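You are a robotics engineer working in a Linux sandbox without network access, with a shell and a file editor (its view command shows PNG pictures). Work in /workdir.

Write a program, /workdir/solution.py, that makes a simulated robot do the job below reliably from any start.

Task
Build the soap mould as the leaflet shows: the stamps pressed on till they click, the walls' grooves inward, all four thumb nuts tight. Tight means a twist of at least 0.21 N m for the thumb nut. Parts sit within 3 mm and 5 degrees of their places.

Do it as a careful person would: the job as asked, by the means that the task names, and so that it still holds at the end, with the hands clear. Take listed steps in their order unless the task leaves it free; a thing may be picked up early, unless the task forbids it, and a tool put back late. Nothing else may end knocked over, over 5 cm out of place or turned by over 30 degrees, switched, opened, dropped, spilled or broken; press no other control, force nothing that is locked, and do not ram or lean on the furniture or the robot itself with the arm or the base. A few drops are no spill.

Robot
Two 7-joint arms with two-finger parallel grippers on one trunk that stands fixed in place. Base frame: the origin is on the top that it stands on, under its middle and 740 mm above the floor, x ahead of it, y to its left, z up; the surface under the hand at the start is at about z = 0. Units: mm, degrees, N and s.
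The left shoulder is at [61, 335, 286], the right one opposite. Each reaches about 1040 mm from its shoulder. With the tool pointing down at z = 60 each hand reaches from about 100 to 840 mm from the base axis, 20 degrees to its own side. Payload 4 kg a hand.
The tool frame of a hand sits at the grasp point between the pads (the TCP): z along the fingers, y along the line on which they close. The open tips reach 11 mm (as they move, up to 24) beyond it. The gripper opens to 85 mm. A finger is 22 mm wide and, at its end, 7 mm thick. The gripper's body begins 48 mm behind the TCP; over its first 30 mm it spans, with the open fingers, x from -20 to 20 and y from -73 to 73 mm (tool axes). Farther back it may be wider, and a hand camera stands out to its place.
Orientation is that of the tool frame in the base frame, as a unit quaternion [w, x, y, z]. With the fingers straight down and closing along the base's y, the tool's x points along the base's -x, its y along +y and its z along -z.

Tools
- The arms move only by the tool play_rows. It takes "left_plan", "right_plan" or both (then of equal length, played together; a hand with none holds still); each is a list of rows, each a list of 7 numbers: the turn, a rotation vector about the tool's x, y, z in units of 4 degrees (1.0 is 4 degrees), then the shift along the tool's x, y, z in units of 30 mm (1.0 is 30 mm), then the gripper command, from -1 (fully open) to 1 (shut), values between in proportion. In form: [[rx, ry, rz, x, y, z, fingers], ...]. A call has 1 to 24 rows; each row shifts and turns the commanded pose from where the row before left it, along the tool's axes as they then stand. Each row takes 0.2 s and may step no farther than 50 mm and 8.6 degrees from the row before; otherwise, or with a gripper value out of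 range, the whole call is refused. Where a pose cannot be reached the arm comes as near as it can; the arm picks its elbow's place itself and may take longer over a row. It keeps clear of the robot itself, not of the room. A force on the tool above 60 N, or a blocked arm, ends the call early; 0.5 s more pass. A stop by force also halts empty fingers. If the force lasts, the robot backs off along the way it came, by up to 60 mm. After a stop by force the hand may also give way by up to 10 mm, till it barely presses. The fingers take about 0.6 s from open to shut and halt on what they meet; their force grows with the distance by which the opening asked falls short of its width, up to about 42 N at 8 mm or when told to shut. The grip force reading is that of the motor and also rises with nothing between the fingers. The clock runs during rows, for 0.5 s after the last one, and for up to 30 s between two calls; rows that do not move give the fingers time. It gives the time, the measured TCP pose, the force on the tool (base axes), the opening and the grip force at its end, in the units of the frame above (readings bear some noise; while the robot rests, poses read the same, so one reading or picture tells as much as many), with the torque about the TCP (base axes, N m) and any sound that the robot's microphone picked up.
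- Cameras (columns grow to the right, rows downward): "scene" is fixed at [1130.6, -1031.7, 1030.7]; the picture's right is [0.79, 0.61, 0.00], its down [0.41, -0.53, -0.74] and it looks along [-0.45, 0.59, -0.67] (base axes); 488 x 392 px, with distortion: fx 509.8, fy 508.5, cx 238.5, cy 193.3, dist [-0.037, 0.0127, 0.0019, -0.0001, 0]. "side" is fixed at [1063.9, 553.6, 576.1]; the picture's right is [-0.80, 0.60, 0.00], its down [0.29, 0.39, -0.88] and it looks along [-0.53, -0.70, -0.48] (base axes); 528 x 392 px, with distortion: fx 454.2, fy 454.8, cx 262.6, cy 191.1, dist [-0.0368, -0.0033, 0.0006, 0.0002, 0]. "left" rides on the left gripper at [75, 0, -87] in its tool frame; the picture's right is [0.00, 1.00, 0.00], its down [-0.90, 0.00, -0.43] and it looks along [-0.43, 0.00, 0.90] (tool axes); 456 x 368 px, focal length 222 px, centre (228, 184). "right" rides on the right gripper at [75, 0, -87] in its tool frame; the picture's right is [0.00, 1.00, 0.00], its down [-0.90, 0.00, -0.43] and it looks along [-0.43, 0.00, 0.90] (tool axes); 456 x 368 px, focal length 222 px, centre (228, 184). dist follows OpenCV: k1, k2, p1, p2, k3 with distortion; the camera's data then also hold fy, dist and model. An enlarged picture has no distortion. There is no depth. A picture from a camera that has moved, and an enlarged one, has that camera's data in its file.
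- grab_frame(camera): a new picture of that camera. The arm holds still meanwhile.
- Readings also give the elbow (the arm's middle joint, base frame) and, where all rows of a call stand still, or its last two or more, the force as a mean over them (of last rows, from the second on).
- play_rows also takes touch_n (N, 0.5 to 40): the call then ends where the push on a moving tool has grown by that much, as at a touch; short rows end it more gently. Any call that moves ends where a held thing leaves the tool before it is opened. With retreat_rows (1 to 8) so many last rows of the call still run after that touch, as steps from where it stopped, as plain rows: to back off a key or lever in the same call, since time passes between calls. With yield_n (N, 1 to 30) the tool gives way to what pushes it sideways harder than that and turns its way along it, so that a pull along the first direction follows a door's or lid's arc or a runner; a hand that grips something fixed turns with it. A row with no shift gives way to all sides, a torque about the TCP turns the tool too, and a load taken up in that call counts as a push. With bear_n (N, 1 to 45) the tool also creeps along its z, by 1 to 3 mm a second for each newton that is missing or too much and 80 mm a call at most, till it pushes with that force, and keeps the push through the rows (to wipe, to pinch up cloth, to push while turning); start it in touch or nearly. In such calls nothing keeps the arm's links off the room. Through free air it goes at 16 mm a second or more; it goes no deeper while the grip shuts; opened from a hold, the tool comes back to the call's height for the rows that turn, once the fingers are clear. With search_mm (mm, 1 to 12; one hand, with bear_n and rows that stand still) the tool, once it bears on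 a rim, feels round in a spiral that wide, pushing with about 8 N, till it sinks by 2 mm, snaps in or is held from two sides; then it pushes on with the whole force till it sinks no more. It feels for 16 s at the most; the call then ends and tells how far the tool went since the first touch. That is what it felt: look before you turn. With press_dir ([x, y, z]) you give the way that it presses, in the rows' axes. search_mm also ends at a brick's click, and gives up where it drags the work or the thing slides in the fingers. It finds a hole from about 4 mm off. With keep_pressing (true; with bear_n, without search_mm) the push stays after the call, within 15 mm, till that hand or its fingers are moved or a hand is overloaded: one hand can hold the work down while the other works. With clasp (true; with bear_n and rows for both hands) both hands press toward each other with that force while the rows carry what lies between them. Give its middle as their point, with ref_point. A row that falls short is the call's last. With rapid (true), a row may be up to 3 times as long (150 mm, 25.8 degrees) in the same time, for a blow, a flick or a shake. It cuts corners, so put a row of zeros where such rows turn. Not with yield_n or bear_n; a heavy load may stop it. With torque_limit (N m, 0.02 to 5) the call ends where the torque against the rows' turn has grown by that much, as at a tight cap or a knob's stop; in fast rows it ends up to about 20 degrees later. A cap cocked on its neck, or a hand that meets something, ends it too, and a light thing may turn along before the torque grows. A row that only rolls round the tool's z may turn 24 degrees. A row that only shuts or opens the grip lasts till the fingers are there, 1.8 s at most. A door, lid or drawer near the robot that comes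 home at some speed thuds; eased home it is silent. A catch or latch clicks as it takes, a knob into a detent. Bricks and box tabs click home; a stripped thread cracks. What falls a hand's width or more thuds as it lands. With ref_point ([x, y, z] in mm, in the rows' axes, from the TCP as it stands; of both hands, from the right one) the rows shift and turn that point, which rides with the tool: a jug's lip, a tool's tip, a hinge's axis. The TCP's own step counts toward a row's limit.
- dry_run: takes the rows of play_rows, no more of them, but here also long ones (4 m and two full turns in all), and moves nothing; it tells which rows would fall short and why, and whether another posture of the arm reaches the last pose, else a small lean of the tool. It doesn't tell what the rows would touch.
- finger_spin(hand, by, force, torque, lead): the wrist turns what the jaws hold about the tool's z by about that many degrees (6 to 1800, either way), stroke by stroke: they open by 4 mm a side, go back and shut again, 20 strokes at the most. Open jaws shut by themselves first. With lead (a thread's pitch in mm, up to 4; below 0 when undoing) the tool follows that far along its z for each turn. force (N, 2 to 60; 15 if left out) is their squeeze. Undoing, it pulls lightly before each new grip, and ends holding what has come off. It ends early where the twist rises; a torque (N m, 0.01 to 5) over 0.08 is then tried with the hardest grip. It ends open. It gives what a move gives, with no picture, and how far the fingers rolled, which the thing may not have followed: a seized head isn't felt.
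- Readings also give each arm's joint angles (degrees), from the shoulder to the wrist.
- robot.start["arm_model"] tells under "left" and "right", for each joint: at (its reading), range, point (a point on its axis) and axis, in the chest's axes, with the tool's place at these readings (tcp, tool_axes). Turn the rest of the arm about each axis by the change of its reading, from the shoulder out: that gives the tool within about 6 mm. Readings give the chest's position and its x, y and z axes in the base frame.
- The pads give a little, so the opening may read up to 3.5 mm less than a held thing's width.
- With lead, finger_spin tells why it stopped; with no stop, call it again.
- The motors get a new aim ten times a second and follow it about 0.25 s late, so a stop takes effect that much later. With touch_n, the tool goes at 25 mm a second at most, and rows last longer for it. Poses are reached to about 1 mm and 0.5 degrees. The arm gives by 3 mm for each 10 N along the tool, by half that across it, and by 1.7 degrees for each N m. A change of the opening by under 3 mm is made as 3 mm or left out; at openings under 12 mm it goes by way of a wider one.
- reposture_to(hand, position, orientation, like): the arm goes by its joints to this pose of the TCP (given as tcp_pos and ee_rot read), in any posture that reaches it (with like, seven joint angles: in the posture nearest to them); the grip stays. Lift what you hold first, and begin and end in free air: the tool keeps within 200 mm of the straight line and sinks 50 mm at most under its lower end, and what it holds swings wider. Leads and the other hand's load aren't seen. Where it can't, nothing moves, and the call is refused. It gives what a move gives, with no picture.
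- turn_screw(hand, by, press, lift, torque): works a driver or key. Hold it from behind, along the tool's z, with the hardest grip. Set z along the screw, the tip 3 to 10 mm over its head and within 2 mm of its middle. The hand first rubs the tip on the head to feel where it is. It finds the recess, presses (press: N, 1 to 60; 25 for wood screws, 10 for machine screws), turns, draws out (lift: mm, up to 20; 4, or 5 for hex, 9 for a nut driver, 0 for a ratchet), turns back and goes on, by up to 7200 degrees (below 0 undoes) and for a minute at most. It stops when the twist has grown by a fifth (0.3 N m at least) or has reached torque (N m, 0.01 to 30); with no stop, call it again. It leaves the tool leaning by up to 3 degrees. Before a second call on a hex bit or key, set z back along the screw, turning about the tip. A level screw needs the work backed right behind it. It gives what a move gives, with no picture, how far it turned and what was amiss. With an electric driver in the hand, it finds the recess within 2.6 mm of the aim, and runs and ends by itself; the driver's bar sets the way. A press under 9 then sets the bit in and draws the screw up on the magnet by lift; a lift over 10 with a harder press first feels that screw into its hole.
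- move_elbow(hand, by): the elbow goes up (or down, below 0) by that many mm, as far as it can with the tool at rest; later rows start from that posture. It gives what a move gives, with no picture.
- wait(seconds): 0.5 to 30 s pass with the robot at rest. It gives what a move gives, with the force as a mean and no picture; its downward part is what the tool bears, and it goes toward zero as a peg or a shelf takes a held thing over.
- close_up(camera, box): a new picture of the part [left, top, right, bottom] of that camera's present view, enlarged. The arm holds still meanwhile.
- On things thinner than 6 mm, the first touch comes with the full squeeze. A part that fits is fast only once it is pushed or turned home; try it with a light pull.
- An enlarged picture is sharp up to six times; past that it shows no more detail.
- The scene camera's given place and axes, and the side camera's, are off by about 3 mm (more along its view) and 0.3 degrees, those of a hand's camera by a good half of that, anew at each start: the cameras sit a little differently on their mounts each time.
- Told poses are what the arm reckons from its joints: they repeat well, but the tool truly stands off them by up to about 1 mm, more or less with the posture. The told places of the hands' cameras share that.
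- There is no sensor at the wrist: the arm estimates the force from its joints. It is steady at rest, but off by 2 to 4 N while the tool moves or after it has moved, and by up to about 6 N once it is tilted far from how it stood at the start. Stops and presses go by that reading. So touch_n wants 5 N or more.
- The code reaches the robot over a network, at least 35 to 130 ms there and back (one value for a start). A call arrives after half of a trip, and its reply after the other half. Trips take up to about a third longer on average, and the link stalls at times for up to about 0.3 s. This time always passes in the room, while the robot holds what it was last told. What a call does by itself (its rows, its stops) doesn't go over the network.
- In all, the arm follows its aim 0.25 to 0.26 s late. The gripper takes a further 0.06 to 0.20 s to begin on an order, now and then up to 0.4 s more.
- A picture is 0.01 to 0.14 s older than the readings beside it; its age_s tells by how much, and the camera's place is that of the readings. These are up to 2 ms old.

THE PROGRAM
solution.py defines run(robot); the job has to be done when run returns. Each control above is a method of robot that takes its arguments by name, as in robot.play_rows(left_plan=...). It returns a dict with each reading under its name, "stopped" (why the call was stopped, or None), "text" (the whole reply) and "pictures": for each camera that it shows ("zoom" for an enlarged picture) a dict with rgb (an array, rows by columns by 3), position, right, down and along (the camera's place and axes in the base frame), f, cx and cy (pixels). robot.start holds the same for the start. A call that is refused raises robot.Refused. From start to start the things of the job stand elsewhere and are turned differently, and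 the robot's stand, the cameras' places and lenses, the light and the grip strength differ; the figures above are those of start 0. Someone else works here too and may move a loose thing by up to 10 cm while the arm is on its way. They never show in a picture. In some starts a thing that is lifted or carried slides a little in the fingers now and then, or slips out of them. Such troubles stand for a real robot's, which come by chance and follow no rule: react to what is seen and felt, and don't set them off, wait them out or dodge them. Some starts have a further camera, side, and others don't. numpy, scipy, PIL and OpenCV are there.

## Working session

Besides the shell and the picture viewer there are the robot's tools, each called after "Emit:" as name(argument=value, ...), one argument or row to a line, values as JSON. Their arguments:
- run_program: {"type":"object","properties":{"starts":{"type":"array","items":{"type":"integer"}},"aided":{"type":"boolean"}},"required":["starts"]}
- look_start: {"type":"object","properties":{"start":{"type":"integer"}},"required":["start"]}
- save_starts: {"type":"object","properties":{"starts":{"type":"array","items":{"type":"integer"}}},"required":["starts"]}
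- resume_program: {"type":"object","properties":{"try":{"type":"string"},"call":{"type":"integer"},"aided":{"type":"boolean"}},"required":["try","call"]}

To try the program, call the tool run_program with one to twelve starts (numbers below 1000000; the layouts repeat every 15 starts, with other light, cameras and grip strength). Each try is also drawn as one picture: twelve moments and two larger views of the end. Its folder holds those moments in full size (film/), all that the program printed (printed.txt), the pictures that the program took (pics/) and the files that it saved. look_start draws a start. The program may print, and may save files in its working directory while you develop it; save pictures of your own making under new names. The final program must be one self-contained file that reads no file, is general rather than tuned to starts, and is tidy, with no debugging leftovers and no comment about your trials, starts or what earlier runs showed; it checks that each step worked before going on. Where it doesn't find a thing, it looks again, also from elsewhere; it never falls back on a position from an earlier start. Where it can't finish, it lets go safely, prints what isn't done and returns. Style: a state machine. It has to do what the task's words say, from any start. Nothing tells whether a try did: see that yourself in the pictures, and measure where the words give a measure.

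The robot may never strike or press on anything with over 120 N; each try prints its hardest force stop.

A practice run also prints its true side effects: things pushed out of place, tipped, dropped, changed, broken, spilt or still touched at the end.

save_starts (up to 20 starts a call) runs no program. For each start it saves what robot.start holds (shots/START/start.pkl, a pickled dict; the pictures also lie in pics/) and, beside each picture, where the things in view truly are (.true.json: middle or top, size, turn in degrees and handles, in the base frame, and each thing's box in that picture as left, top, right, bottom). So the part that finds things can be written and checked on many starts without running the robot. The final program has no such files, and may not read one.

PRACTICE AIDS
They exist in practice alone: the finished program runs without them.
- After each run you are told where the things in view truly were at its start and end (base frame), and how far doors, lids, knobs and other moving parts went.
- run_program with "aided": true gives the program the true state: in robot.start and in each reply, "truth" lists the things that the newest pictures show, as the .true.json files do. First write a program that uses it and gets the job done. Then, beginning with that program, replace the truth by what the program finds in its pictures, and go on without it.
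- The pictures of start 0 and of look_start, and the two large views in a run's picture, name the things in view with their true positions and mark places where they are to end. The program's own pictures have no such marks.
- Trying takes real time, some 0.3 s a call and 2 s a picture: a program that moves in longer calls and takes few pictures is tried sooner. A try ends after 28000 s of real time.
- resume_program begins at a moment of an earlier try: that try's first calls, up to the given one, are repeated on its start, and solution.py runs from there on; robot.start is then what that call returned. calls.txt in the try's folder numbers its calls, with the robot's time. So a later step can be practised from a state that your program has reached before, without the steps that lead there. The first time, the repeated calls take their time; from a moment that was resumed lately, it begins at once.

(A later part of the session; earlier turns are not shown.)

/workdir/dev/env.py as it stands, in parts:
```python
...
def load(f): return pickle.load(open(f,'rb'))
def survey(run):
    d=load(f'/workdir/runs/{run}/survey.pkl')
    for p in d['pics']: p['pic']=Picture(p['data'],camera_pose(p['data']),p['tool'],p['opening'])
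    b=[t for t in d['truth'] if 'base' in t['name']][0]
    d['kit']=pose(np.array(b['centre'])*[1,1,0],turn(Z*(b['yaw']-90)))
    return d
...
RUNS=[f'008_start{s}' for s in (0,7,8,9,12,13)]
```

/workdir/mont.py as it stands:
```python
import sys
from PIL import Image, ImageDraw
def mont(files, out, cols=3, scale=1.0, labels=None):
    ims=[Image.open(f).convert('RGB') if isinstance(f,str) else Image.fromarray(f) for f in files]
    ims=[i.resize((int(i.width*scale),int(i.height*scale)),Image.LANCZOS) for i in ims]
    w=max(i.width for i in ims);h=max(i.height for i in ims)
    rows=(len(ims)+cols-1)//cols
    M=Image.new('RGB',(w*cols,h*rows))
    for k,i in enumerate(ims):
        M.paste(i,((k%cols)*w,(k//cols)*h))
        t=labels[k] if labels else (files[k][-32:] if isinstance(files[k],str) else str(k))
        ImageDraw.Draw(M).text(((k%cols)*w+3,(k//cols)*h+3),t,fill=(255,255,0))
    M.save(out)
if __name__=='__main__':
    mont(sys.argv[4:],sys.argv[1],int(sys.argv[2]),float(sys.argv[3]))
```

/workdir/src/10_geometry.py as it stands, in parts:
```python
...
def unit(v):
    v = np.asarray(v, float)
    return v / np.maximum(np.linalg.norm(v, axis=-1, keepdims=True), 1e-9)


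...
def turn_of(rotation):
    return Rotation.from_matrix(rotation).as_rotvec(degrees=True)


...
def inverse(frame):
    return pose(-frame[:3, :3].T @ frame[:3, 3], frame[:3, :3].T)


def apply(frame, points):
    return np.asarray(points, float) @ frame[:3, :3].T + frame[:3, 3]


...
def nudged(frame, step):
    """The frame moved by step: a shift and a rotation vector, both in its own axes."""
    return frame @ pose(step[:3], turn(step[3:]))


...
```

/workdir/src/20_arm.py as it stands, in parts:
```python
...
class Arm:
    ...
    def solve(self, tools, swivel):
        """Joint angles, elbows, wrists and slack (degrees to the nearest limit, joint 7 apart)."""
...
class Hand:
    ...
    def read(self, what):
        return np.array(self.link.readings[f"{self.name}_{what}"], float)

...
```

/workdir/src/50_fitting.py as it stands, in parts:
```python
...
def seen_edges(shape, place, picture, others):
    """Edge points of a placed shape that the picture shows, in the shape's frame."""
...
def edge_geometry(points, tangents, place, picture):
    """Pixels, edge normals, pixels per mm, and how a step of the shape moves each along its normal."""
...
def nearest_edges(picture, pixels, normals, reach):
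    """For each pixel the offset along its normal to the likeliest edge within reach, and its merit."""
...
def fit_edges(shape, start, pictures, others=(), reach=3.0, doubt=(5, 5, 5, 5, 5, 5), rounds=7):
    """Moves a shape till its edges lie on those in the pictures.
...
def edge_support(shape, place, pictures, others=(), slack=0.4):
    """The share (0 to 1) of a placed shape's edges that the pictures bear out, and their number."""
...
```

```bash
cd /workdir && cat src/00_head.py src/10_geometry.py src/20_arm.py
```

```text
"""Builds the soap mould of the leaflet with two arms and their hand cameras.

Units are mm, degrees and N. A pose is a 4 x 4 matrix. The kit frame lies on the table under
the middle of the mould's base, x pointing away from the leaflet and y along the base.
"""
import itertools
import math

import cv2
import numpy as np
from scipy import ndimage
from scipy.spatial.transform import Rotation


# ---------------------------------------------------------------- geometry

X, Y, Z = np.eye(3)
DOWN = np.diag([-1.0, 1.0, -1.0])


def unit(v):
    v = np.asarray(v, float)
    return v / np.maximum(np.linalg.norm(v, axis=-1, keepdims=True), 1e-9)


def turn(vector):
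    """Rotation matrix of a rotation vector in degrees."""
    return Rotation.from_rotvec(vector, degrees=True).as_matrix()


def turn_of(rotation):
    return Rotation.from_matrix(rotation).as_rotvec(degrees=True)


def angle_between(a, b):
    return math.degrees(math.acos(np.clip(unit(a) @ unit(b), -1, 1)))


def swing(a, b):
    """The least rotation vector that takes direction a to direction b."""
    axis = np.cross(a, b)
    if np.linalg.norm(axis) < 1e-6:
        axis = np.cross(a, X if abs(unit(a)[0]) < 0.9 else Y)
    return unit(axis) * angle_between(a, b)


def wrap(degrees):
    return (degrees + 180.0) % 360.0 - 180.0


def pose(position=(0, 0, 0), rotation=None):
    result = np.eye(4)
    result[:3, 3] = position
    if rotation is not None:
        result[:3, :3] = rotation
    return result


def spun(vector):
    return pose(rotation=turn(vector))


def inverse(frame):
    return pose(-frame[:3, :3].T @ frame[:3, 3], frame[:3, :3].T)


def apply(frame, points):
    return np.asarray(points, float) @ frame[:3, :3].T + frame[:3, 3]


def shifted(frame, by):
    return pose(frame[:3, 3] + by, frame[:3, :3])


def nudged(frame, step):
    """The frame moved by step: a shift and a rotation vector, both in its own axes."""
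    return frame @ pose(step[:3], turn(step[3:]))


def step_between(a, b):
    relative = inverse(a) @ b
    return np.r_[relative[:3, 3], turn_of(relative[:3, :3])]


def heading(direction):
    return math.degrees(math.atan2(direction[1], direction[0]))


def tool_rotation(yaw, lean=(0, 0, 0)):
    return turn(lean) @ turn(Z * yaw) @ DOWN


def yaw_and_lean(rotation):
    lean = swing(-Z, rotation[:, 2])
    return heading(-(turn(lean).T @ rotation)[:, 0]), lean


# ---------------------------------------------------------------- arms

UPPER_ARM, FOREARM, WRIST_TO_TCP = 420.9, 314.5, 309.5
SWIVELS = (20, 5, 35, -10, 50)
FULL_OPENING = 85.0


class Setback(Exception):
    """A step did not work; the state machine decides what comes next."""


def signed_angle(a, b, axis):
    return np.degrees(np.arctan2((np.cross(a, b) * axis).sum(-1), (a * b).sum(-1)))


class Arm:
    """Kinematics of one arm, taken as a ball shoulder, a hinge elbow and a ball wrist."""

    def __init__(self, name, start):
        self.side = 1.0 if name == "left" else -1.0
        points = np.array(start["arm_model"][name]["point"])
        self.shoulder = np.array(start["chest position"]) + [*points[0, :2], points[1, 2]]

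    def _elbow_axes(self, wrist):
        reach = unit(wrist - self.shoulder)
        up = unit(Z - reach * reach[..., 2:])
        return reach, up, self.side * np.cross(up, reach)

    def swivel_of(self, tool, elbow):
        _, up, out = self._elbow_axes(tool[:3, 3] - WRIST_TO_TCP * tool[:3, 2])
        return math.degrees(math.atan2((elbow - self.shoulder) @ out, (elbow - self.shoulder) @ up))

    def solve(self, tools, swivel):
        """Joint angles, elbows, wrists and slack (degrees to the nearest limit, joint 7 apart)."""
        along = tools[..., :3, 2]
        wrist = tools[..., :3, 3] - WRIST_TO_TCP * along
        span = np.linalg.norm(wrist - self.shoulder, axis=-1)
        reach, up, out = self._elbow_axes(wrist)
        cosine = np.clip((UPPER_ARM ** 2 + span ** 2 - FOREARM ** 2) / (2 * UPPER_ARM * span), -1, 0.99999)[..., None]
        angle = np.radians(np.asarray(swivel, float))[..., None]
        upper = cosine * reach + np.sqrt(1 - cosine ** 2) * (np.cos(angle) * up + np.sin(angle) * out)
        elbow = self.shoulder + UPPER_ARM * upper
        fore = unit(wrist - elbow)
        hinge2 = unit(np.cross(Z, upper))
        hinge4 = unit(np.cross(upper, fore))
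        hinge6 = unit(np.cross(fore, along))
        joints = np.stack([
            -self.side * np.degrees(np.arctan2(upper[..., 1], upper[..., 0])),
            signed_angle(Z, upper, hinge2),
            self.side * signed_angle(hinge2, hinge4, upper),
            signed_angle(upper, fore, hinge4),
            self.side * signed_angle(hinge4, hinge6, fore),
            signed_angle(fore, along, hinge6),
            self.side * signed_angle(hinge6, -tools[..., :3, 1], along)], -1)
        slack = np.min([(UPPER_ARM + FOREARM - 6 - span) * 0.6, 144 - joints[..., 3], 117 - joints[..., 5],
                        150 - np.abs(joints[..., 4])], axis=0)
        return joints, elbow, wrist, slack

    def ease(self, tools):
        """How comfortably each pose is reached: degrees of slack, below 0 if out of reach."""
        best = []
        for swivel in SWIVELS:
            joints, _, _, slack = self.solve(tools, swivel)
            best.append(np.minimum(slack, (160 - np.abs(joints[..., 6])) * 0.7) - 0.25 * abs(swivel - SWIVELS[0]))
        return np.max(best, axis=0)


def glide(start, goal, yaw_change=None, step=45.0, turn_step=8.0):
    """Poses along a straight way from start to goal, the turn split into yaw and lean."""
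    yaw, lean = yaw_and_lean(start[:3, :3])
    goal_yaw, goal_lean = yaw_and_lean(goal[:3, :3])
    if yaw_change is None:
        yaw_change = wrap(goal_yaw - yaw)
    way = goal[:3, 3] - start[:3, 3]
    bend = np.linalg.norm(goal_lean - lean)
    angle = math.hypot(yaw_change, bend) + 0.5 * bend * math.radians(np.linalg.norm(lean + goal_lean) / 2)
    count = max(1, math.ceil(np.linalg.norm(way) / step), math.ceil(angle / turn_step))
    return [pose(start[:3, 3] + t * way, tool_rotation(yaw + t * yaw_change, lean + t * (goal_lean - lean)))
            for t in np.arange(1, count + 1) / count]


class Link:
    """The robot, with its newest readings."""

    def __init__(self, robot):
        self.robot = robot
        self.readings = dict(robot.start)

    def call(self, control, **arguments):
        reply = getattr(self.robot, control)(**arguments)
        self.readings.update(reply)
        return reply


class Hand:
    """One arm with its gripper and camera."""

    def __init__(self, link, name):
        self.link, self.name = link, name
        self.arm = Arm(name, link.readings)
        self.command = -1.0
        self.camera_fix = np.eye(4)
        self.mount = inverse(self.tool) @ camera_pose(link.readings["pictures"][name])

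    def read(self, what):
        return np.array(self.link.readings[f"{self.name}_{what}"], float)

    @property
    def tool(self):
        w, x, y, z = self.read("ee_rot")
        return pose(self.read("tcp_pos"), Rotation.from_quat([x, y, z, w]).as_matrix())

    @property
    def opening(self):
        return float(self.read("opening"))

    @property
    def swivel(self):
        return self.arm.swivel_of(self.tool, self.read("elbow"))

    def play(self, poses, rest=0, **options):
        """Goes through the poses, counted from where the tool stands, and gives the last reply."""
        rows, before = [], self.tool
        for after in poses:
            step = step_between(before, after)
            rows.append([*(step[3:] / 4).tolist(), *(step[:3] / 30).tolist(), self.command])
            before = after
        rows += [[0.0] * 6 + [self.command]] * rest
        for first in range(0, len(rows), 24):
            reply = self.link.call("play_rows", **{f"{self.name}_plan": rows[first:first + 24]}, **options)
            if reply["stopped"]:
                break
        return reply

    def way_to(self, goal, start=None, roll=None):
        """A straight way to the goal that turns the wrist the way it has room, and its end roll."""
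        start = self.tool if start is None else start
        roll = self.read("joint angles")[6] if roll is None else roll
        change = wrap(yaw_and_lean(goal[:3, :3])[0] - yaw_and_lean(start[:3, :3])[0])
        way = glide(start, goal, change)
        swivels = np.linspace(self.swivel, SWIVELS[0], len(way) + 1)
        rolls = np.unwrap(self.arm.solve(np.array([start] + way), swivels)[0][:, 6], period=360)
        end = roll + rolls[-1] - rolls[0]
        if abs(end) > 185:
            change += self.arm.side * math.copysign(360, end)
            way, end = glide(start, goal, change), end - math.copysign(360, end)
        return way, end

    def miss(self, goal):
        step = step_between(self.tool, goal)
        return np.linalg.norm(step[:3]), np.linalg.norm(step[3:])

    def open_to(self, width):
        self.command = float(np.interp(width, [0, 7.6, 20.9, 42.8, 51.2, 69.0, FULL_OPENING],
                                       [1, 0.8, 0.5, 0, -0.2, -0.6, -1]))
        self.play([], rest=1)

    def picture(self, box):
        reply = self.link.robot.close_up(camera=self.name, box=[float(v) for v in box])
        data = reply["pictures"]["zoom"]
        return Picture(data, camera_pose(data) @ self.camera_fix, self.tool, self.opening)
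```

```bash
cd /workdir && cat src/30_picture.py src/40_shapes.py src/50_fitting.py dev/env.py dev/e5.py
```

```text
# ---------------------------------------------------------------- pictures

def camera_pose(data):
    axes = np.array([data["right"], data["down"], data["along"]], float).T
    return pose(data["position"], Rotation.from_matrix(axes).as_matrix())


def lookup(image, pixels):
    """Values of an image at pixel positions of any shape, zero outside."""
    flat = np.asarray(pixels, np.float32).reshape(-1, 2)
    grid = np.zeros((-(-max(len(flat), 1) // 1024) * 1024, 2), np.float32)
    grid[:len(flat)] = flat
    values = cv2.remap(image, grid.reshape(-1, 1024, 2), None, cv2.INTER_LINEAR)
    return values.reshape(len(grid), -1)[:len(flat)].reshape(pixels.shape[:-1] + image.shape[2:])


class Picture:
    """A picture without distortion, with the camera and the hand as they stood."""

    def __init__(self, data, camera, tool, opening):
        self.rgb = np.asarray(data["rgb"])
        self.focal = float(data["f"])
        self.centre = np.array([data["cx"], data["cy"]], float) - 0.5
        self.size = np.array(self.rgb.shape[1::-1], float)
        self.camera, self.tool, self.opening = camera, tool, opening
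        smooth = cv2.GaussianBlur(self.rgb.astype(np.float32), (0, 0), 0.9)
        level = cv2.GaussianBlur(smooth.mean(2), (0, 0), 4)[..., None] + 40
        self.slope_u = cv2.Scharr(smooth, cv2.CV_32F, 1, 0, scale=1 / 32) / level
        self.slope_v = cv2.Scharr(smooth, cv2.CV_32F, 0, 1, scale=1 / 32) / level

    @property
    def eye(self):
        return self.camera[:3, 3]

    def project(self, points):
        """Pixels and depths of points."""
        local = apply(inverse(self.camera), points)
        depth = np.maximum(local[..., 2], 1.0)
        return self.centre + self.focal * local[..., :2] / depth[..., None], depth

    def holds(self, pixels, margin=2):
        return ((pixels >= margin) & (pixels <= self.size - 1 - margin)).all(-1)

    def rays(self, pixels):
        flat = (np.asarray(pixels, float) - self.centre) / self.focal
        return unit(np.concatenate([flat, np.ones_like(flat[..., :1])], -1) @ self.camera[:3, :3].T)

    def edge_strength(self, pixels, normals):
        """Relative change of colour across the normals, less the change along the edge."""
        du, dv = lookup(self.slope_u, pixels), lookup(self.slope_v, pixels)
        across = du * normals[..., :1] + dv * normals[..., 1:]
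        along = dv * normals[..., :1] - du * normals[..., 1:]
        return np.sqrt((across ** 2).sum(-1)), np.sqrt((along ** 2).sum(-1))


# ---------------------------------------------------------------- shapes

class Shape:
    """Boxes (low, high) and upright drums (x, y, radius, foot, top), with the edges to look for."""

    def __init__(self, boxes=(), drums=(), lines=(), rings=(), spacing=3.0):
        self.boxes = np.array(boxes, float).reshape(-1, 2, 3)
        self.drums = np.array(drums, float).reshape(-1, 5)
        self.spacing = spacing
        points, tangents = [np.zeros((0, 3))], [np.zeros((0, 3))]
        for a, b in np.array(lines, float).reshape(-1, 2, 3):
            count = max(2, round(np.linalg.norm(b - a) / spacing))
            points.append(a + (b - a) * ((np.arange(count) + 0.5) / count)[:, None])
            tangents.append(np.tile(unit(b - a), (count, 1)))
        for x, y, z, radius in rings:
            angles = np.linspace(0, 2 * np.pi, max(14, round(2 * np.pi * radius / spacing)), endpoint=False)
            outward = np.stack([np.cos(angles), np.sin(angles), 0 * angles], 1)
            points.append([x, y, z] + radius * outward)
            tangents.append(np.cross(Z, outward))
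        self.points, self.tangents = np.concatenate(points), np.concatenate(tangents)
        corners = [*self.boxes.reshape(-1, 3)]
        for x, y, radius, foot, top in self.drums:
            corners += [(x - radius, y - radius, foot), (x + radius, y + radius, top)]
        self.low, self.high = np.min(corners, 0), np.max(corners, 0)

    def edges(self, eye):
        """Points on the edges that an eye (in the shape's frame) sees, and their directions."""
        points, tangents = [self.points], [self.tangents]
        for x, y, radius, foot, top in self.drums:
            toward = eye[:2] - (x, y)
            if np.linalg.norm(toward) < 0.2 * abs(eye[2] - top) + radius:
                continue
            count = max(2, round((top - foot) / self.spacing))
            heights = foot + (top - foot) * (np.arange(count) + 0.5) / count
            for side in (-1, 1):
                angle = math.atan2(toward[1], toward[0]) + side * math.acos(radius / np.linalg.norm(toward))
                points.append([x + radius * math.cos(angle), y + radius * math.sin(angle), 0] + heights[:, None] * Z)
                tangents.append(np.tile(Z, (count, 1)))
        points, tangents = np.concatenate(points), np.concatenate(tangents)
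        seen = ~self.hides(points, eye, -0.15)
        return points[seen], tangents[seen]

    def hides(self, points, eye, grow=0.0):
        """Whether the shape, grown a little, lies between each point and the eye."""
        way = eye - points
        way = np.where(np.abs(way) < 1e-6, 1e-6, way)[:, None]
        start = points[:, None]
        hidden = np.zeros(len(points), bool)
        if len(self.boxes):
            a, b = (self.boxes[:, 0] - grow - start) / way, (self.boxes[:, 1] + grow - start) / way
            enter, leave = np.minimum(a, b).max(-1), np.maximum(a, b).min(-1)
            hidden |= ((leave > np.maximum(enter, 0)) & (enter < 1)).any(1)
        if len(self.drums):
            offset = start[..., :2] - self.drums[:, :2]
            speed = (way[..., :2] ** 2).sum(-1)
            nearest = -(offset * way[..., :2]).sum(-1) / speed
            half = nearest ** 2 - ((offset ** 2).sum(-1) - (self.drums[:, 2] + grow) ** 2) / speed
            root = np.sqrt(np.maximum(half, 0))
            a = (self.drums[:, 3] - grow - start[..., 2]) / way[..., 2]
            b = (self.drums[:, 4] + grow - start[..., 2]) / way[..., 2]
            enter, leave = np.maximum(nearest - root, np.minimum(a, b)), np.minimum(nearest + root, np.maximum(a, b))
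            hidden |= ((half > 0) & (leave > np.maximum(enter, 0)) & (enter < 1)).any(1)
        return hidden

    def distance(self, points):
        """Distance of each point from the shape, below 0 inside."""
        points = points[..., None, :]
        gaps = [np.maximum(self.boxes[:, 0] - points, points - self.boxes[:, 1])]
        radial = np.linalg.norm(points[..., :2] - self.drums[:, :2], axis=-1) - self.drums[:, 2]
        axial = np.maximum(self.drums[:, 3] - points[..., 2], points[..., 2] - self.drums[:, 4])
        gaps.append(np.stack([radial, axial, np.full_like(axial, -1e3)], -1))
        gaps = np.concatenate(gaps, -2)
        return (np.linalg.norm(np.maximum(gaps, 0), axis=-1) + np.minimum(gaps.max(-1), 0)).min(-1)

    def skin(self, spacing):
        """Points spread over the faces of all boxes and drums."""
        points = []
        for low, high in self.boxes:
            ticks = [np.linspace(a, b, max(2, math.ceil((b - a) / spacing) + 1)) for a, b in zip(low, high)]
            grid = np.stack(np.meshgrid(*ticks), -1).reshape(-1, 3)
            points.append(grid[((grid == low) | (grid == high)).any(1)])
        for x, y, radius, foot, top in self.drums:
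            levels = np.linspace(foot, top, max(2, math.ceil((top - foot) / spacing) + 1))
            circles = [(radius, z) for z in levels]
            circles += [(r, z) for r in np.arange(radius - spacing, 0, -spacing) for z in (foot, top)]
            for r, z in circles:
                angles = np.linspace(0, 2 * np.pi, max(6, round(2 * np.pi * r / spacing)), endpoint=False)
                points.append(np.stack([x + r * np.cos(angles), y + r * np.sin(angles), z + 0 * angles], 1))
        return np.concatenate(points)


def box_lines(low, high):
    corners = list(itertools.product(*zip(low, high)))
    return [(a, b) for a, b in itertools.combinations(corners, 2) if sum(p != q for p, q in zip(a, b)) == 1]


def wall_shape(half_length, half_thickness, depth, grooves, holes=()):
    """A wall with grooves (middle, width) down its +y face; they flare at the top."""
    back, face, floor, top = -half_thickness, half_thickness, half_thickness - depth, 22.5
    body = ((-half_length, back, -top), (half_length, floor, top))
    boxes = [body]
    lines = [line for line in box_lines(*body) if line[0][1] == back]
    cuts = [-half_length] + [m + s * w / 2 for m, w in grooves for s in (-1, 1)] + [half_length]
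    for left, right in zip(cuts[::2], cuts[1::2]):
        boxes.append(((left, floor - 1, -top), (right, face, top - 0.1)))
        flared = [x if abs(x) == half_length else x + s * GROOVE_FLARE for x, s in ((left, 1), (right, -1))]
        for z, ends in ((-top, (left, right)), (top, flared)):
            lines.append(((ends[0], face, z), (ends[1], face, z)))
            lines += [((x, floor + 0.6, z), (x, face - 0.6, z)) for x in ends]
        lines += [((x, face, -top), (x, face, top - GROOVE_FLARE)) for x in (left, right)]
    for middle, width in grooves:
        lines += [((middle - width / 2, floor, z), (middle + width / 2, floor, z)) for z in (-top, top)]
    rings = [(x, (back + floor) / 2, z, 3.6) for x in holes for z in (-top, top)]
    return Shape(boxes, lines=lines, rings=rings)


def divider_shape(half_length, notches, side):
    """A divider with notches in its upper (side 1) or lower (side -1) half."""
    cuts = [-half_length] + [m + s * SLOT / 2 for m in notches for s in (-1, 1)] + [half_length]
    spine = ((-half_length, -2, min(0, -21 * side)), (half_length, 2, max(0, -21 * side)))
    boxes, lines = [spine], [line for line in box_lines(*spine) if line[0][2] or line[1][2]]
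    for left, right in zip(cuts[::2], cuts[1::2]):
        tooth = ((left, -2, min(-side, 21 * side)), (right, 2, max(-side, 21 * side)))
        boxes.append(tooth)
        lines += [line for line in box_lines(*tooth) if max(abs(line[0][2]), abs(line[1][2])) > 1]
    return Shape(boxes, lines=lines)


def tip_reach(opening):
    """How far the finger tips reach beyond the TCP."""
    return -29.4 + 0.935 * math.sqrt(57.15 ** 2 - (opening / 2 - 5.1) ** 2)


def gripper_shape(opening, with_camera=False):
    half, tip = opening / 2, tip_reach(opening)
    boxes = [((-20, -45, -80), (20, 45, -48))]
    if with_camera:
        boxes += [((45, -24, -125), (98, 24, -72)), ((-80, -30, -135), (-35, 30, -70))]
    for side in (-1, 1):
        for x, inner, outer, back, front in ((11, half, half + 7.5, tip - 37.5, tip),
                                             (8, half + 7, half + 14, tip - 40, tip - 6),
                                             (14, half - 1, half + 24, tip - 58, tip - 37.5),
                                             (20, min(half, 8), 52 + opening / 4, -78, tip - 56)):
            ys = sorted((side * inner, side * outer))
            boxes.append(((-x, ys[0], back), (x, ys[1], front)))
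    return Shape(boxes, [(0, 0, 47, -330, -78)])


GROOVE_FLARE, SLOT = 1.5, 5.3
MAT_TOP, BASE_TOP, PEG_TOP, ROD_TOP = 14.0, 30.0, 36.0, 105.0
MAT_LOW, MAT_HIGH = (-115.0, -395.0, 0.0), (225.0, 395.0, MAT_TOP)
PEGS = [(x, y) for x in (-39.0, 39.0) for y in (-56.0, 0.0, 56.0)]
RODS = [(x, y) for x in (-89.0, 89.0) for y in (-108.0, 108.0)]
PLATE = ((-105.0, -130.0, MAT_TOP), (105.0, 130.0, BASE_TOP))
BAR_BOX = ((-102, -18, -6), (102, 18, 6))

BASE = Shape([PLATE], [(x, y, 3, BASE_TOP, ROD_TOP - 1) for x, y in RODS],
             [line for line in box_lines(*PLATE) if line[0][2] == line[1][2] == BASE_TOP],
             [(x, y, PEG_TOP, 3) for x, y in PEGS] + [(x, y, ROD_TOP, 2) for x, y in RODS], spacing=5)
MAT = Shape([(MAT_LOW, MAT_HIGH)], lines=[line for line in box_lines(MAT_LOW, MAT_HIGH) if line[0][2]], spacing=10)
LONG_WALL = wall_shape(122, 10.5, 5, [(-88, 13.4), (-28, SLOT), (28, SLOT), (88, 13.4)], (-108, 108))
SHORT_WALL = wall_shape(79.5, 6, 4, [(0, SLOT)])
LONG_DIVIDER = divider_shape(85, (-28, 28), 1)
CROSS_DIVIDER = divider_shape(79.5, (0,), -1)
BAR = Shape([BAR_BOX], lines=box_lines(*BAR_BOX), rings=[(x, 0, z, 3.8) for x in (-89, 89) for z in (-6, 6)])
STAMP = Shape(drums=[(0, 0, 15, -6, 6)], rings=[(0, 0, -6, 15), (0, 0, 6, 15), (0, 0, -6, 6)], spacing=2)
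NUT = Shape(drums=[(0, 0, 15, -5, 5), (0, 0, 8, -13, -4.5)], spacing=2,
            rings=[(0, 0, 5, 15), (0, 0, -5, 15), (0, 0, 5, 3.3), (0, 0, -13, 8), (0, 0, -13, 4.8)])


# ---------------------------------------------------------------- fitting shapes to pictures

CLEAR_EDGE = 0.03


def seen_edges(shape, place, picture, others):
    """Edge points of a placed shape that the picture shows, in the shape's frame."""
    points, tangents = shape.edges(apply(inverse(place), picture.eye))
    world = apply(place, points)
    seen = picture.holds(picture.project(world)[0], 4)
    points, tangents, world = points[seen], tangents[seen], world[seen]
    for other, where in [(gripper_shape(picture.opening), picture.tool), *others]:
        if not len(points):
            break
        back = inverse(where)
        seen = ~other.hides(apply(back, world), apply(back, picture.eye), 1.0 if where is picture.tool else -0.5)
        points, tangents, world = points[seen], tangents[seen], world[seen]
    return points, tangents


def edge_geometry(points, tangents, place, picture):
    """Pixels, edge normals, pixels per mm, and how a step of the shape moves each along its normal."""
    relative = inverse(picture.camera) @ place
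    local = apply(relative, points)
    ray = local / local[:, 2:]
    plane = np.cross(ray, tangents @ relative[:3, :3].T)
    plane /= np.maximum(np.linalg.norm(plane[:, :2], axis=1, keepdims=True), 1e-9)
    scale = picture.focal / local[:, 2]
    push = plane @ relative[:3, :3] * scale[:, None]
    jacobian = np.concatenate([push, np.radians(np.cross(points, push))], 1)
    return picture.centre + picture.focal * ray[:, :2], plane[:, :2], scale, jacobian


def nearest_edges(picture, pixels, normals, reach):
    """For each pixel the offset along its normal to the likeliest edge within reach, and its merit."""
    steps = np.arange(-math.ceil(reach.max()) - 1, math.ceil(reach.max()) + 2)
    sideways = normals[:, ::-1] * (1, -1)
    spots = pixels[:, None] + steps[:, None] * normals[:, None]
    across, along = np.mean([picture.edge_strength(spots + s * sideways[:, None], normals[:, None])
                             for s in (-1.0, 1.0)], 0)
    before, middle, after = across[:, :-2], across[:, 1:-1], across[:, 2:]
    strength = np.maximum(middle - along[:, 1:-1] - 0.004, 0)
    merit = strength / (strength + CLEAR_EDGE) * (middle >= before) * (middle > after)
    best = (merit * np.exp(-1.5 * (steps[1:-1] / reach[:, None]) ** 2)).argmax(1)
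    pick = np.arange(len(best)), best
    between = 0.5 * (before - after)[pick] / np.minimum((before - 2 * middle + after)[pick], -1e-9)
    return steps[1:-1][best] + np.clip(between, -0.5, 0.5), merit[pick]


def fit_edges(shape, start, pictures, others=(), reach=3.0, doubt=(5, 5, 5, 5, 5, 5), rounds=7):
    """Moves a shape till its edges lie on those in the pictures.

    doubt tells how far the start may be off, along and about the shape's axes.
    """
    place, prior = start, 1 / np.array(doubt, float) ** 2
    for turn_number, span in enumerate(np.geomspace(reach, min(reach, 0.5), rounds)):
        if turn_number in (0, rounds // 2):
            views = [(picture, *seen_edges(shape, place, picture, others)) for picture in pictures]
            views = [view for view in views if len(view[1])]
        if not views:
            break
        rows = []
        for picture, points, tangents in views:
            pixels, normals, scale, jacobian = edge_geometry(points, tangents, place, picture)
            limit = np.clip(span * scale, 1.5, 40)
            offsets, merit = nearest_edges(picture, pixels, normals, limit)
            rows.append(np.column_stack([jacobian, offsets, merit / (1 + (0.3 * scale) ** 2), limit]))
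        rows = np.concatenate(rows)
        jacobian, offsets, merit, limit = rows[:, :6], rows[:, 6], rows[:, 7], rows[:, 8]
        drift, step = step_between(start, place), np.zeros(6)
        for width in (0.8, 0.5, 0.35):
            weight = merit / (1 + ((offsets - jacobian @ step) / (width * limit)) ** 2) ** 2
            step = np.linalg.solve(jacobian.T * weight @ jacobian + np.diag(prior),
                                   jacobian.T @ (weight * offsets) - prior * drift)
        place = nudged(place, step)
    return place


def edge_support(shape, place, pictures, others=(), slack=0.4):
    """The share (0 to 1) of a placed shape's edges that the pictures bear out, and their number."""
    marks = [np.zeros(0)]
    for picture in pictures:
        points, tangents = seen_edges(shape, place, picture, others)
        if len(points):
            pixels, normals, scale, _ = edge_geometry(points, tangents, place, picture)
            limit = np.maximum(slack * scale, 1.0)
            offsets, merit = nearest_edges(picture, pixels, normals, limit)
            marks.append(np.minimum(1.8 * merit, 1) * np.exp(-0.5 * (offsets / limit) ** 2))
    marks = np.concatenate(marks)
    return marks.sum() / (len(marks) + 5), len(marks)

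import glob,pickle,sys,json,time
sys.path.insert(0,'/workdir')
from mont import mont
for _f in sorted(glob.glob('/workdir/src/[0-9]*.py')): exec(compile(open(_f).read(),_f,'exec'))
np.set_printoptions(precision=2, suppress=True, linewidth=200)
def load(f): return pickle.load(open(f,'rb'))
def survey(run):
    d=load(f'/workdir/runs/{run}/survey.pkl')
    for p in d['pics']: p['pic']=Picture(p['data'],camera_pose(p['data']),p['tool'],p['opening'])
    b=[t for t in d['truth'] if 'base' in t['name']][0]
    d['kit']=pose(np.array(b['centre'])*[1,1,0],turn(Z*(b['yaw']-90)))
    return d
def draw(pic,items,scale=1,others=()):
    im=cv2.resize(pic.rgb,None,fx=scale,fy=scale,interpolation=cv2.INTER_CUBIC)
    for k,(sh,T) in enumerate(items):
        pts,_=seen_edges(sh,T,pic,others); uv=(pic.project(apply(T,pts))[0]+.5)*scale-.5
        for u,v in np.round(uv).astype(int): im[max(v,0):v+1+(scale>1),max(u,0):u+1+(scale>1)]=[(255,0,255),(0,255,255),(0,0,255)][k%3]
    return im
def rawpic(f):
    d=load(f); C=camera_pose(d); return Picture(d,C,C@inverse(pose([75,0,-87],turn([-20,-20,88.45]))),85)
RUNS=[f'008_start{s}' for s in (0,7,8,9,12,13)]
import pickle
np.set_printoptions(precision=2, suppress=True, linewidth=200)
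def run(robot):
    link=Link(robot); H={n:Hand(link,n) for n in('left','right')}
    base=[t for t in robot.start['truth'] if 'base' in t['name']][0]
    kit=pose(np.array(base['centre'])*[1,1,0],turn(Z*(base['yaw']-90)))
    out=dict(truth=robot.start['truth'],pics=[],start={k:v for k,v in robot.start.items() if k!='pictures'},mount={n:h.mount for n,h in H.items()},moves=[])
    def go(h,T):
        way,end=h.way_to(T); h.play(way)
        m=h.miss(T); out['moves'].append((h.name,T,h.tool,h.read('joint angles'),h.swivel,end))
        if m[0]>3 or m[1]>2: print('MISS',h.name,T[:3,3],m,h.read('joint angles'),end)
    def pic(h,box,tag):
        d=robot.close_up(camera=h.name,box=box)['pictures']['zoom']
        out['pics'].append(dict(data=d,tool=h.tool,opening=h.opening,hand=h.name,tag=tag))
    park={n:pose([330,h.arm.side*620,350],tool_rotation(h.arm.side*130)) for n,h in H.items()}
    for h in H.values():
        go(h,pose([*h.tool[:2,3],400],DOWN)); go(h,pose([390,h.arm.side*170,400],DOWN)); pic(h,[0,0,456,368],'first')
    go(H['left'],park['left'])
    for n,ys in(('right',(0,-160,-320,-480)),('left',(40,200,360))):
        h=H[n]
        for i,y in enumerate(ys):
            for x in ((-20,170) if i%2==0 else (170,-20)):
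                tgt=apply(kit,[x,y,14]); out_dir=unit((tgt-h.arm.shoulder)*[1,1,0])
                c=[];cost=[]
                for yaw in range(0,360,15):
                    for lean in(0,10,20,30,-10,-20):
                        R=tool_rotation(yaw,np.cross(out_dir,Z)*lean)
                        aim=h.mount[:3,3]+380*np.array([-.17,0,.985])
                        T=pose(tgt-R@aim,R); c.append(T)
                        cost.append(abs(lean)+.1*abs(wrap(yaw-heading(kit[:3,0])-(180 if x>0 else h.arm.side*90))))
                e=h.arm.ease(np.array(c)); k=np.argmin(np.array(cost)+5*np.maximum(0,10-e))
                go(h,c[k]); pic(h,[76,0,380,245],f'{x},{y}')
        for b in([90,205,180,278],[276,205,366,278]): pic(h,b,'finger')
        go(h,park[n])
    pickle.dump(out,open('survey.pkl','wb'))
```

View /workdir/start0/pics/000_scene.png

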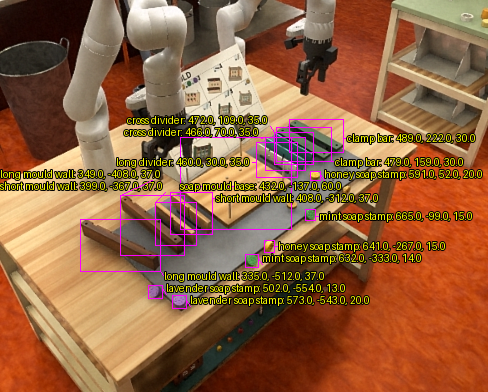

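```bash
cd /workdir && ls shots/14 shots/14/pics && python3 -c "
import json
d=json.load(open('shots/14/pics/000_scene.true.json'))
for t in (d if isinstance(d,list) else d['things']): print(t)
"; cat > /tmp/a.py <<'E'
exec(open('/workdir/dev/env.py').read())
d=survey(RUNS[0])
mont([p['pic'].rgb for p in d['pics']],'v/a.png',5,0.7,[p['hand'][0]+p['tag'] for p in d['pics']])
E
python3 /tmp/a.py
```

```text
shots/14:
pics
start.pkl

shots/14/pics:
000_left.json
000_left.png
000_left.true.json
000_right.json
000_right.png
000_right.true.json
000_scene.json
000_scene.png
000_scene.true.json
000_side.json
000_side.png
000_side.true.json
{'name': 'soap mould base', 'centre': [407.0, -69.0, 60.0], 'size': [260.0, 210.0, 91.0], 'yaw': 83.0, 'tilt': 0, 'foot_top_z': [14.0, 105.0], 'box': [151, 139, 275, 243]}
{'name': 'long mould wall', 'centre': [360.0, -453.0, 37.0], 'size': [244.0, 21.0, 45.0], 'yaw': 176.0, 'tilt': 0, 'foot_top_z': [14.0, 59.0], 'box': [55, 260, 157, 330]}
{'name': 'short mould wall', 'centre': [380.0, -299.0, 37.0], 'size': [159.0, 12.0, 45.0], 'yaw': 173.0, 'tilt': 0, 'foot_top_z': [14.0, 59.0], 'box': [126, 224, 185, 269]}
{'name': 'long mould wall', 'centre': [387.0, -364.0, 37.0], 'size': [244.0, 21.0, 45.0], 'yaw': 173.0, 'tilt': 0, 'foot_top_z': [14.0, 59.0], 'box': [95, 235, 190, 303]}
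{'name': 'short mould wall', 'centre': [387.0, -244.0, 37.0], 'size': [159.0, 12.0, 45.0], 'yaw': 173.0, 'tilt': 0, 'foot_top_z': [14.0, 59.0], 'box': [143, 210, 201, 253]}
{'name': 'long divider', 'centre': [431.0, 99.0, 35.0], 'size': [170.0, 4.0, 42.0], 'yaw': 173.0, 'tilt': 0, 'foot_top_z': [14.0, 56.0], 'box': [225, 144, 277, 176]}
{'name': 'cross divider', 'centre': [436.0, 139.0, 35.0], 'size': [159.0, 4.0, 42.0], 'yaw': 173.0, 'tilt': 0, 'foot_top_z': [14.0, 56.0], 'box': [234, 139, 282, 168]}
{'name': 'clamp bar', 'centre': [447.0, 228.0, 30.0], 'size': [204.0, 36.0, 12.0], 'yaw': 173.0, 'tilt': 0, 'foot_top_z': [24.0, 36.0], 'box': [241, 127, 306, 155]}
{'name': 'cross divider', 'centre': [441.0, 179.0, 35.0], 'size': [159.0, 4.0, 42.0], 'yaw': 173.0, 'tilt': 0, 'foot_top_z': [14.0, 56.0], 'box': [242, 133, 289, 161]}
{'name': 'clamp bar', 'centre': [455.0, 292.0, 30.0], 'size': [204.0, 36.0, 12.0], 'yaw': 173.0, 'tilt': 0, 'foot_top_z': [24.0, 36.0], 'box': [252, 118, 315, 145]}
{'name': 'lavender soap stamp', 'centre': [400.0, -411.0, 20.0], 'size': [30.0, 30.0, 12.0], 'yaw': -4.0, 'tilt': 0, 'foot_top_z': [14.0, 26.0], 'box': [126, 282, 142, 298]}
{'name': 'mint soap stamp', 'centre': [611.0, -309.0, 6.0], 'size': [30.0, 30.0, 12.0], 'yaw': -124.0, 'tilt': 0, 'foot_top_z': [0.0, 12.0], 'box': [240, 287, 255, 302]}
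{'name': 'honey soap stamp', 'centre': [611.0, -179.0, 20.0], 'size': [30.0, 30.0, 12.0], 'yaw': 51.0, 'tilt': 0, 'foot_top_z': [14.0, 26.0], 'box': [265, 242, 278, 255]}
{'name': 'honey soap stamp', 'centre': [605.0, -60.0, 20.0], 'size': [30.0, 30.0, 12.0], 'yaw': 34.0, 'tilt': 0, 'foot_top_z': [14.0, 26.0], 'box': [282, 210, 294, 222]}
{'name': 'mint soap stamp', 'centre': [587.0, -428.0, 15.0], 'size': [30.0, 30.0, 12.0], 'yaw': -164.0, 'tilt': 49, 'foot_top_z': [-3.0, 33.0], 'box': [201, 325, 217, 341]}
{'name': 'lavender soap stamp', 'centre': [505.0, -307.0, 20.0], 'size': [30.0, 30.0, 12.0], 'yaw': 55.0, 'tilt': 0, 'foot_top_z': [14.0, 26.0], 'box': [195, 265, 210, 279]}
```

View /workdir/v/a.png

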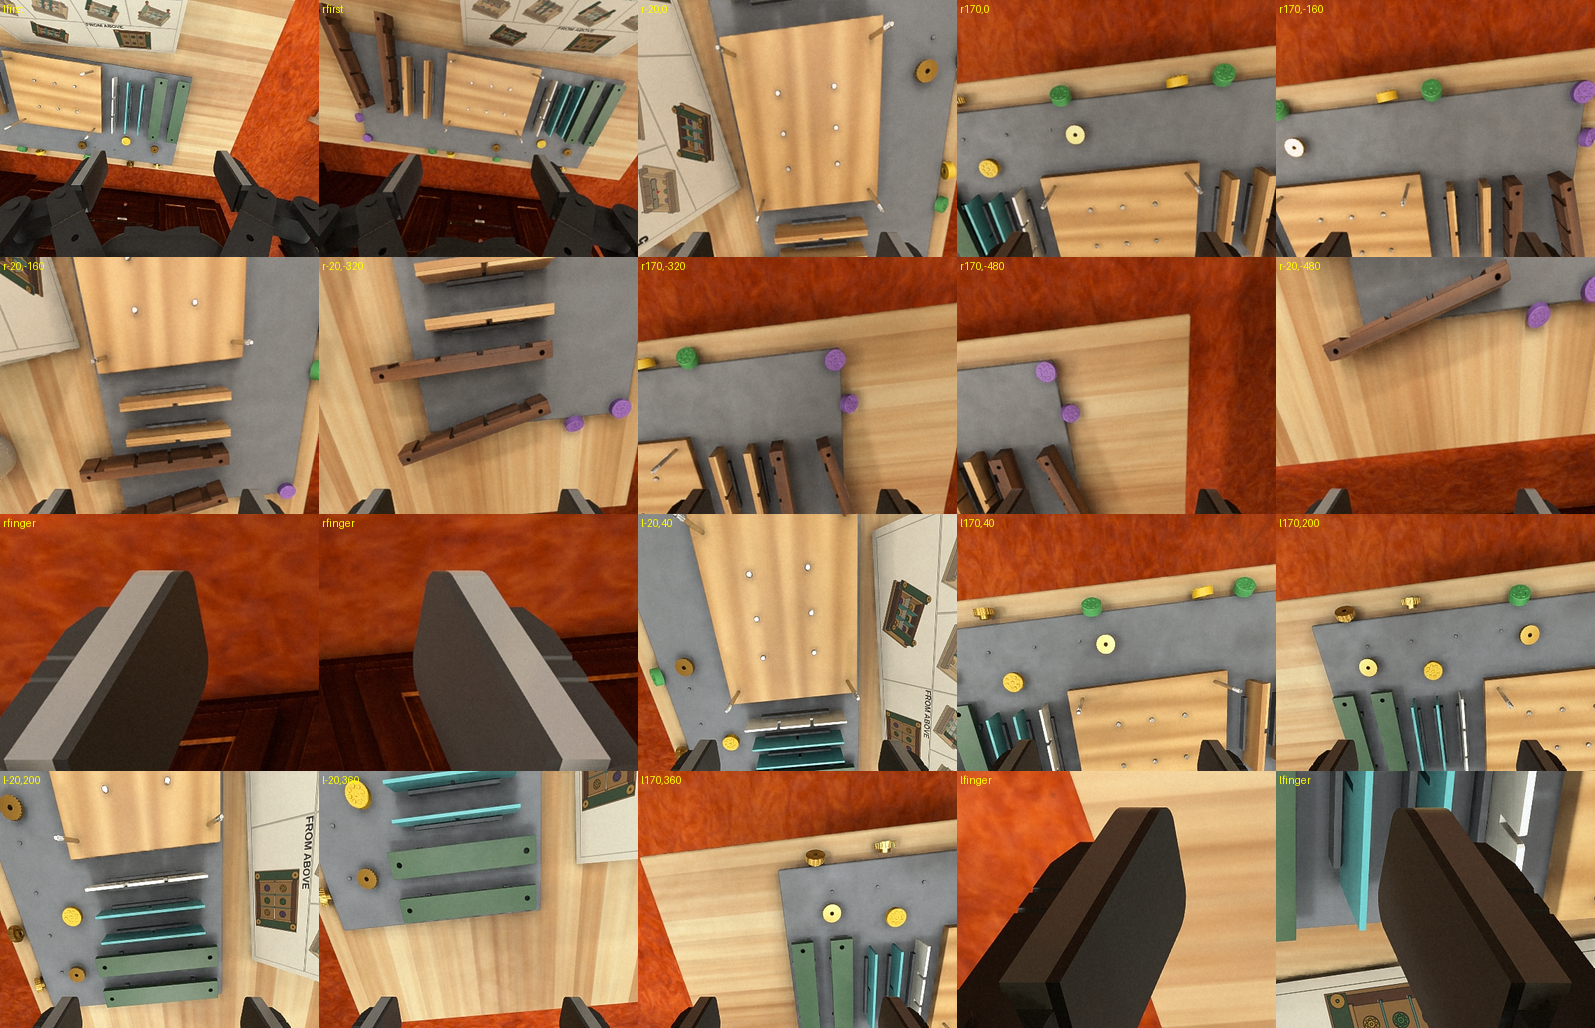

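```bash
cd /workdir && cat > dev/cal1.py <<'E'
exec(open('/workdir/dev/env.py').read())
from scipy.optimize import least_squares
import scipy.sparse as sp
# collect correspondences
obs=[]
D=[survey(r) for r in RUNS]
for si,d in enumerate(D):
    for p in d['pics']:
        if p['tag']=='finger': continue
        pic=p['pic']
        T=fit_edges(BASE,d['kit'],[pic],reach=6,doubt=(4,4,3,.5,.5,1))
        s,n=edge_support(BASE,T,[pic])
        if n<100 or s<.6: continue
        pts,tg=seen_edges(BASE,T,pic,())
        px,nm,sc,J=edge_geometry(pts,tg,T,pic)
        off,mer=nearest_edges(pic,px,nm,np.full(len(px),2.5))
        k=mer>.3
        pts,tg,px,nm,off=pts[k],tg[k],px[k],nm[k],off[k]
        kind=np.where(pts[:,2]==BASE_TOP,np.where(abs(tg[:,0])>.5,0,1),np.where(pts[:,2]==PEG_TOP,2,np.where(pts[:,2]==ROD_TOP,3,4)))
        obs.append(dict(si=si,h=int(p['hand']=='left'),pic=pic,pts=pts,nm=nm,meas=px+off[:,None]*nm,kind=kind,T=T,tag=p['tag']))
print(len(obs))
names='hy hx top pegz pegr tipr rodr rodx rody pegx pegy du dv f'.split()
def model(o,q):
    P=o['pts'].copy(); k=o['kind']
    P[k==0,1]+=np.sign(P[k==0,1])*q[0]; P[k==1,0]+=np.sign(P[k==1,0])*q[1]; P[k<2,2]+=q[2]
    for kk,C,dr,dx,dy in((2,np.array(PEGS),q[4],q[9],q[10]),(3,np.array(RODS),q[5],q[7],q[8]),(4,np.array(RODS),q[6],q[7],q[8])):
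        m=k==kk
        c=C[np.linalg.norm(P[m,None,:2]-C,axis=2).argmin(1)]
        P[m,:2]+=unit(P[m,:2]-c)*dr+np.sign(c)*[dx,dy]
    P[k==2,2]+=q[3]
    return P
nq=len(names); ns=len(D)
def res(x,split=False):
    q=x[:nq]; out=[]
    for i,o in enumerate(obs):
        b=x[nq+o['si']*15:][:3]; fx=x[nq+o['si']*15+3+6*o['h']:][:6]; e=x[nq+ns*15+6*i:][:6]
        K=nudged(D[o['si']]['kit'],[b[0],b[1],0,0,0,b[2]])
        pic=o['pic']; C=nudged(pic.tool,e)@inverse(pic.tool)@nudged(pic.camera,fx)
        L=apply(inverse(C)@K,model(o,q)); uv=pic.centre+q[11:13]*pic.focal/222.5+pic.focal*(1+q[13]/100)*L[:,:2]/L[:,2:]
        out.append(((uv-o['meas'])*o['nm']).sum(1)/.4)
    if split: return out
    pr=[q/np.array([1,1,3,3,3,3,3,1,1,1,1,1,1,1])]
    for s in range(ns): pr.append(x[nq+s*15:][:15]/np.array([.4,.4,.4]+[1.5,1.5,2,.15,.15,.15]*2)*3)
    pr.append(x[nq+ns*15:]/np.tile([.4,.4,.4,.05,.05,.05],len(obs))*3)
    return np.concatenate([np.sign(r)*np.sqrt(2*np.log1p(r*r/2)) for r in out]+pr)
n=nq+ns*15+6*len(obs); r0=res(np.zeros(n))
S=sp.lil_matrix((len(r0),n),dtype=int); a=0
for i,o in enumerate(obs):
    m=len(o['pts']); S[a:a+m,:nq]=1; S[a:a+m,nq+o['si']*15:nq+o['si']*15+15]=1; S[a:a+m,nq+ns*15+6*i:nq+ns*15+6*i+6]=1; a+=m
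for j in range(n): S[a+j,j]=1
from scipy.optimize._numdiff import approx_derivative,group_columns
x=np.zeros(n); g=group_columns(S)
for it in range(25):
    r=res(x); J=approx_derivative(res,x,method='2-point',sparsity=(S,g),abs_step=1e-4)
    dx=np.linalg.solve((J.T@J).toarray(),-J.T@r); x+=dx
print((r**2).sum(),abs(dx).max())
print(dict(zip(names,np.round(x[:nq],2).tolist())))
for s in range(ns): print(RUNS[s],x[nq+s*15:][:3],x[nq+s*15+3:][:6],x[nq+s*15+9:][:6])
E=x[nq+ns*15:].reshape(-1,6); print('pose err sd',E.std(0))
R=res(x,True)
for k in range(5): print(k,np.median(np.abs(np.concatenate([r[o['kind']==k] for r,o in zip(R,obs)])))*.4)
for d in D: print({n:np.r_[m[:3,3],turn_of(m[:3,:3])] for n,m in d['mount'].items()})
E
time python3 dev/cal1.py
```

```text
60
10908.810633714818 1.2890619560364586e-07
{'hy': -0.09, 'hx': -0.3, 'top': 0.71, 'pegz': 1.01, 'pegr': -0.26, 'tipr': -0.1, 'rodr': -0.13, 'rodx': 0.05, 'rody': 0.06, 'pegx': -0.02, 'pegy': 0.02, 'du': 0.16, 'dv': 0.21, 'f': 0.13}
008_start0 [-0.67 -0.39  0.4 ] [ 0.78 -1.34 -0.04  0.18  0.25 -0.16] [-2.72  1.11 -2.85 -0.05  0.06 -0.28]
008_start7 [-1.12  0.09  0.26] [ 0.46  0.27 -2.74  0.   -0.06  0.1 ] [-2.52  1.01  1.01 -0.05 -0.07 -0.1 ]
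008_start8 [ 0.24  0.28 -0.27] [ 1.18 -0.28  1.58  0.19  0.09  0.03] [-1.16 -0.59  0.3  -0.02 -0.06  0.15]
008_start9 [-0.14 -0.11  0.48] [-0.31 -0.59  0.27  0.02  0.05 -0.19] [-0.48  2.44  0.99 -0.05 -0.03  0.02]
008_start12 [-0.65 -0.08 -0.54] [ 0.14 -1.11  0.41 -0.04  0.01  0.05] [-2.6   0.34  0.94  0.02 -0.08  0.11]
008_start13 [-0.08  0.07  0.35] [ 1.39  1.44 -0.43 -0.07  0.11 -0.15] [-2.8  -0.31  0.99 -0.02 -0.03 -0.09]
pose err sd [0.19 0.2  0.11 0.02 0.02 0.01]
0 0.08975454051612113
1 0.09282493094278092
2 0.23461773238002964
3 0.26785758118058334
4 0.2274122330501146
{'left': array([ 76.45,   2.55, -87.09, -19.89, -20.15,  88.46]), 'right': array([ 75.2 ,  -0.3 , -87.7 , -19.91, -20.1 ,  88.45])}
{'left': array([ 76.3 ,   2.  , -86.9 , -19.98, -19.96,  88.46]), 'right': array([ 75.4 ,  -0.1 , -87.5 , -19.99, -19.93,  88.51])}
{'left': array([ 76.1 ,   1.6 , -86.6 , -20.13, -19.97,  88.46]), 'right': array([ 75.1 ,  -0.3 , -87.2 , -20.1 , -20.04,  88.46])}
{'left': array([ 76.3 ,   2.15, -87.  , -19.95, -19.95,  88.35]), 'right': array([ 75.3 ,  -0.55, -87.9 , -20.01, -19.98,  88.34])}
{'left': array([ 76.4 ,   2.03, -86.7 , -20.05, -19.93,  88.45]), 'right': array([ 75.2 ,  -0.3 , -87.8 , -19.99, -19.97,  88.46])}
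{'left': array([ 76.1 ,   2.  , -87.  , -20.  , -19.91,  88.44]), 'right': array([ 75.1 ,  -0.4 , -87.4 , -20.01, -19.9 ,  88.42])}
real	0m12.191s
user	0m11.849s
sys	0m0.520s
```

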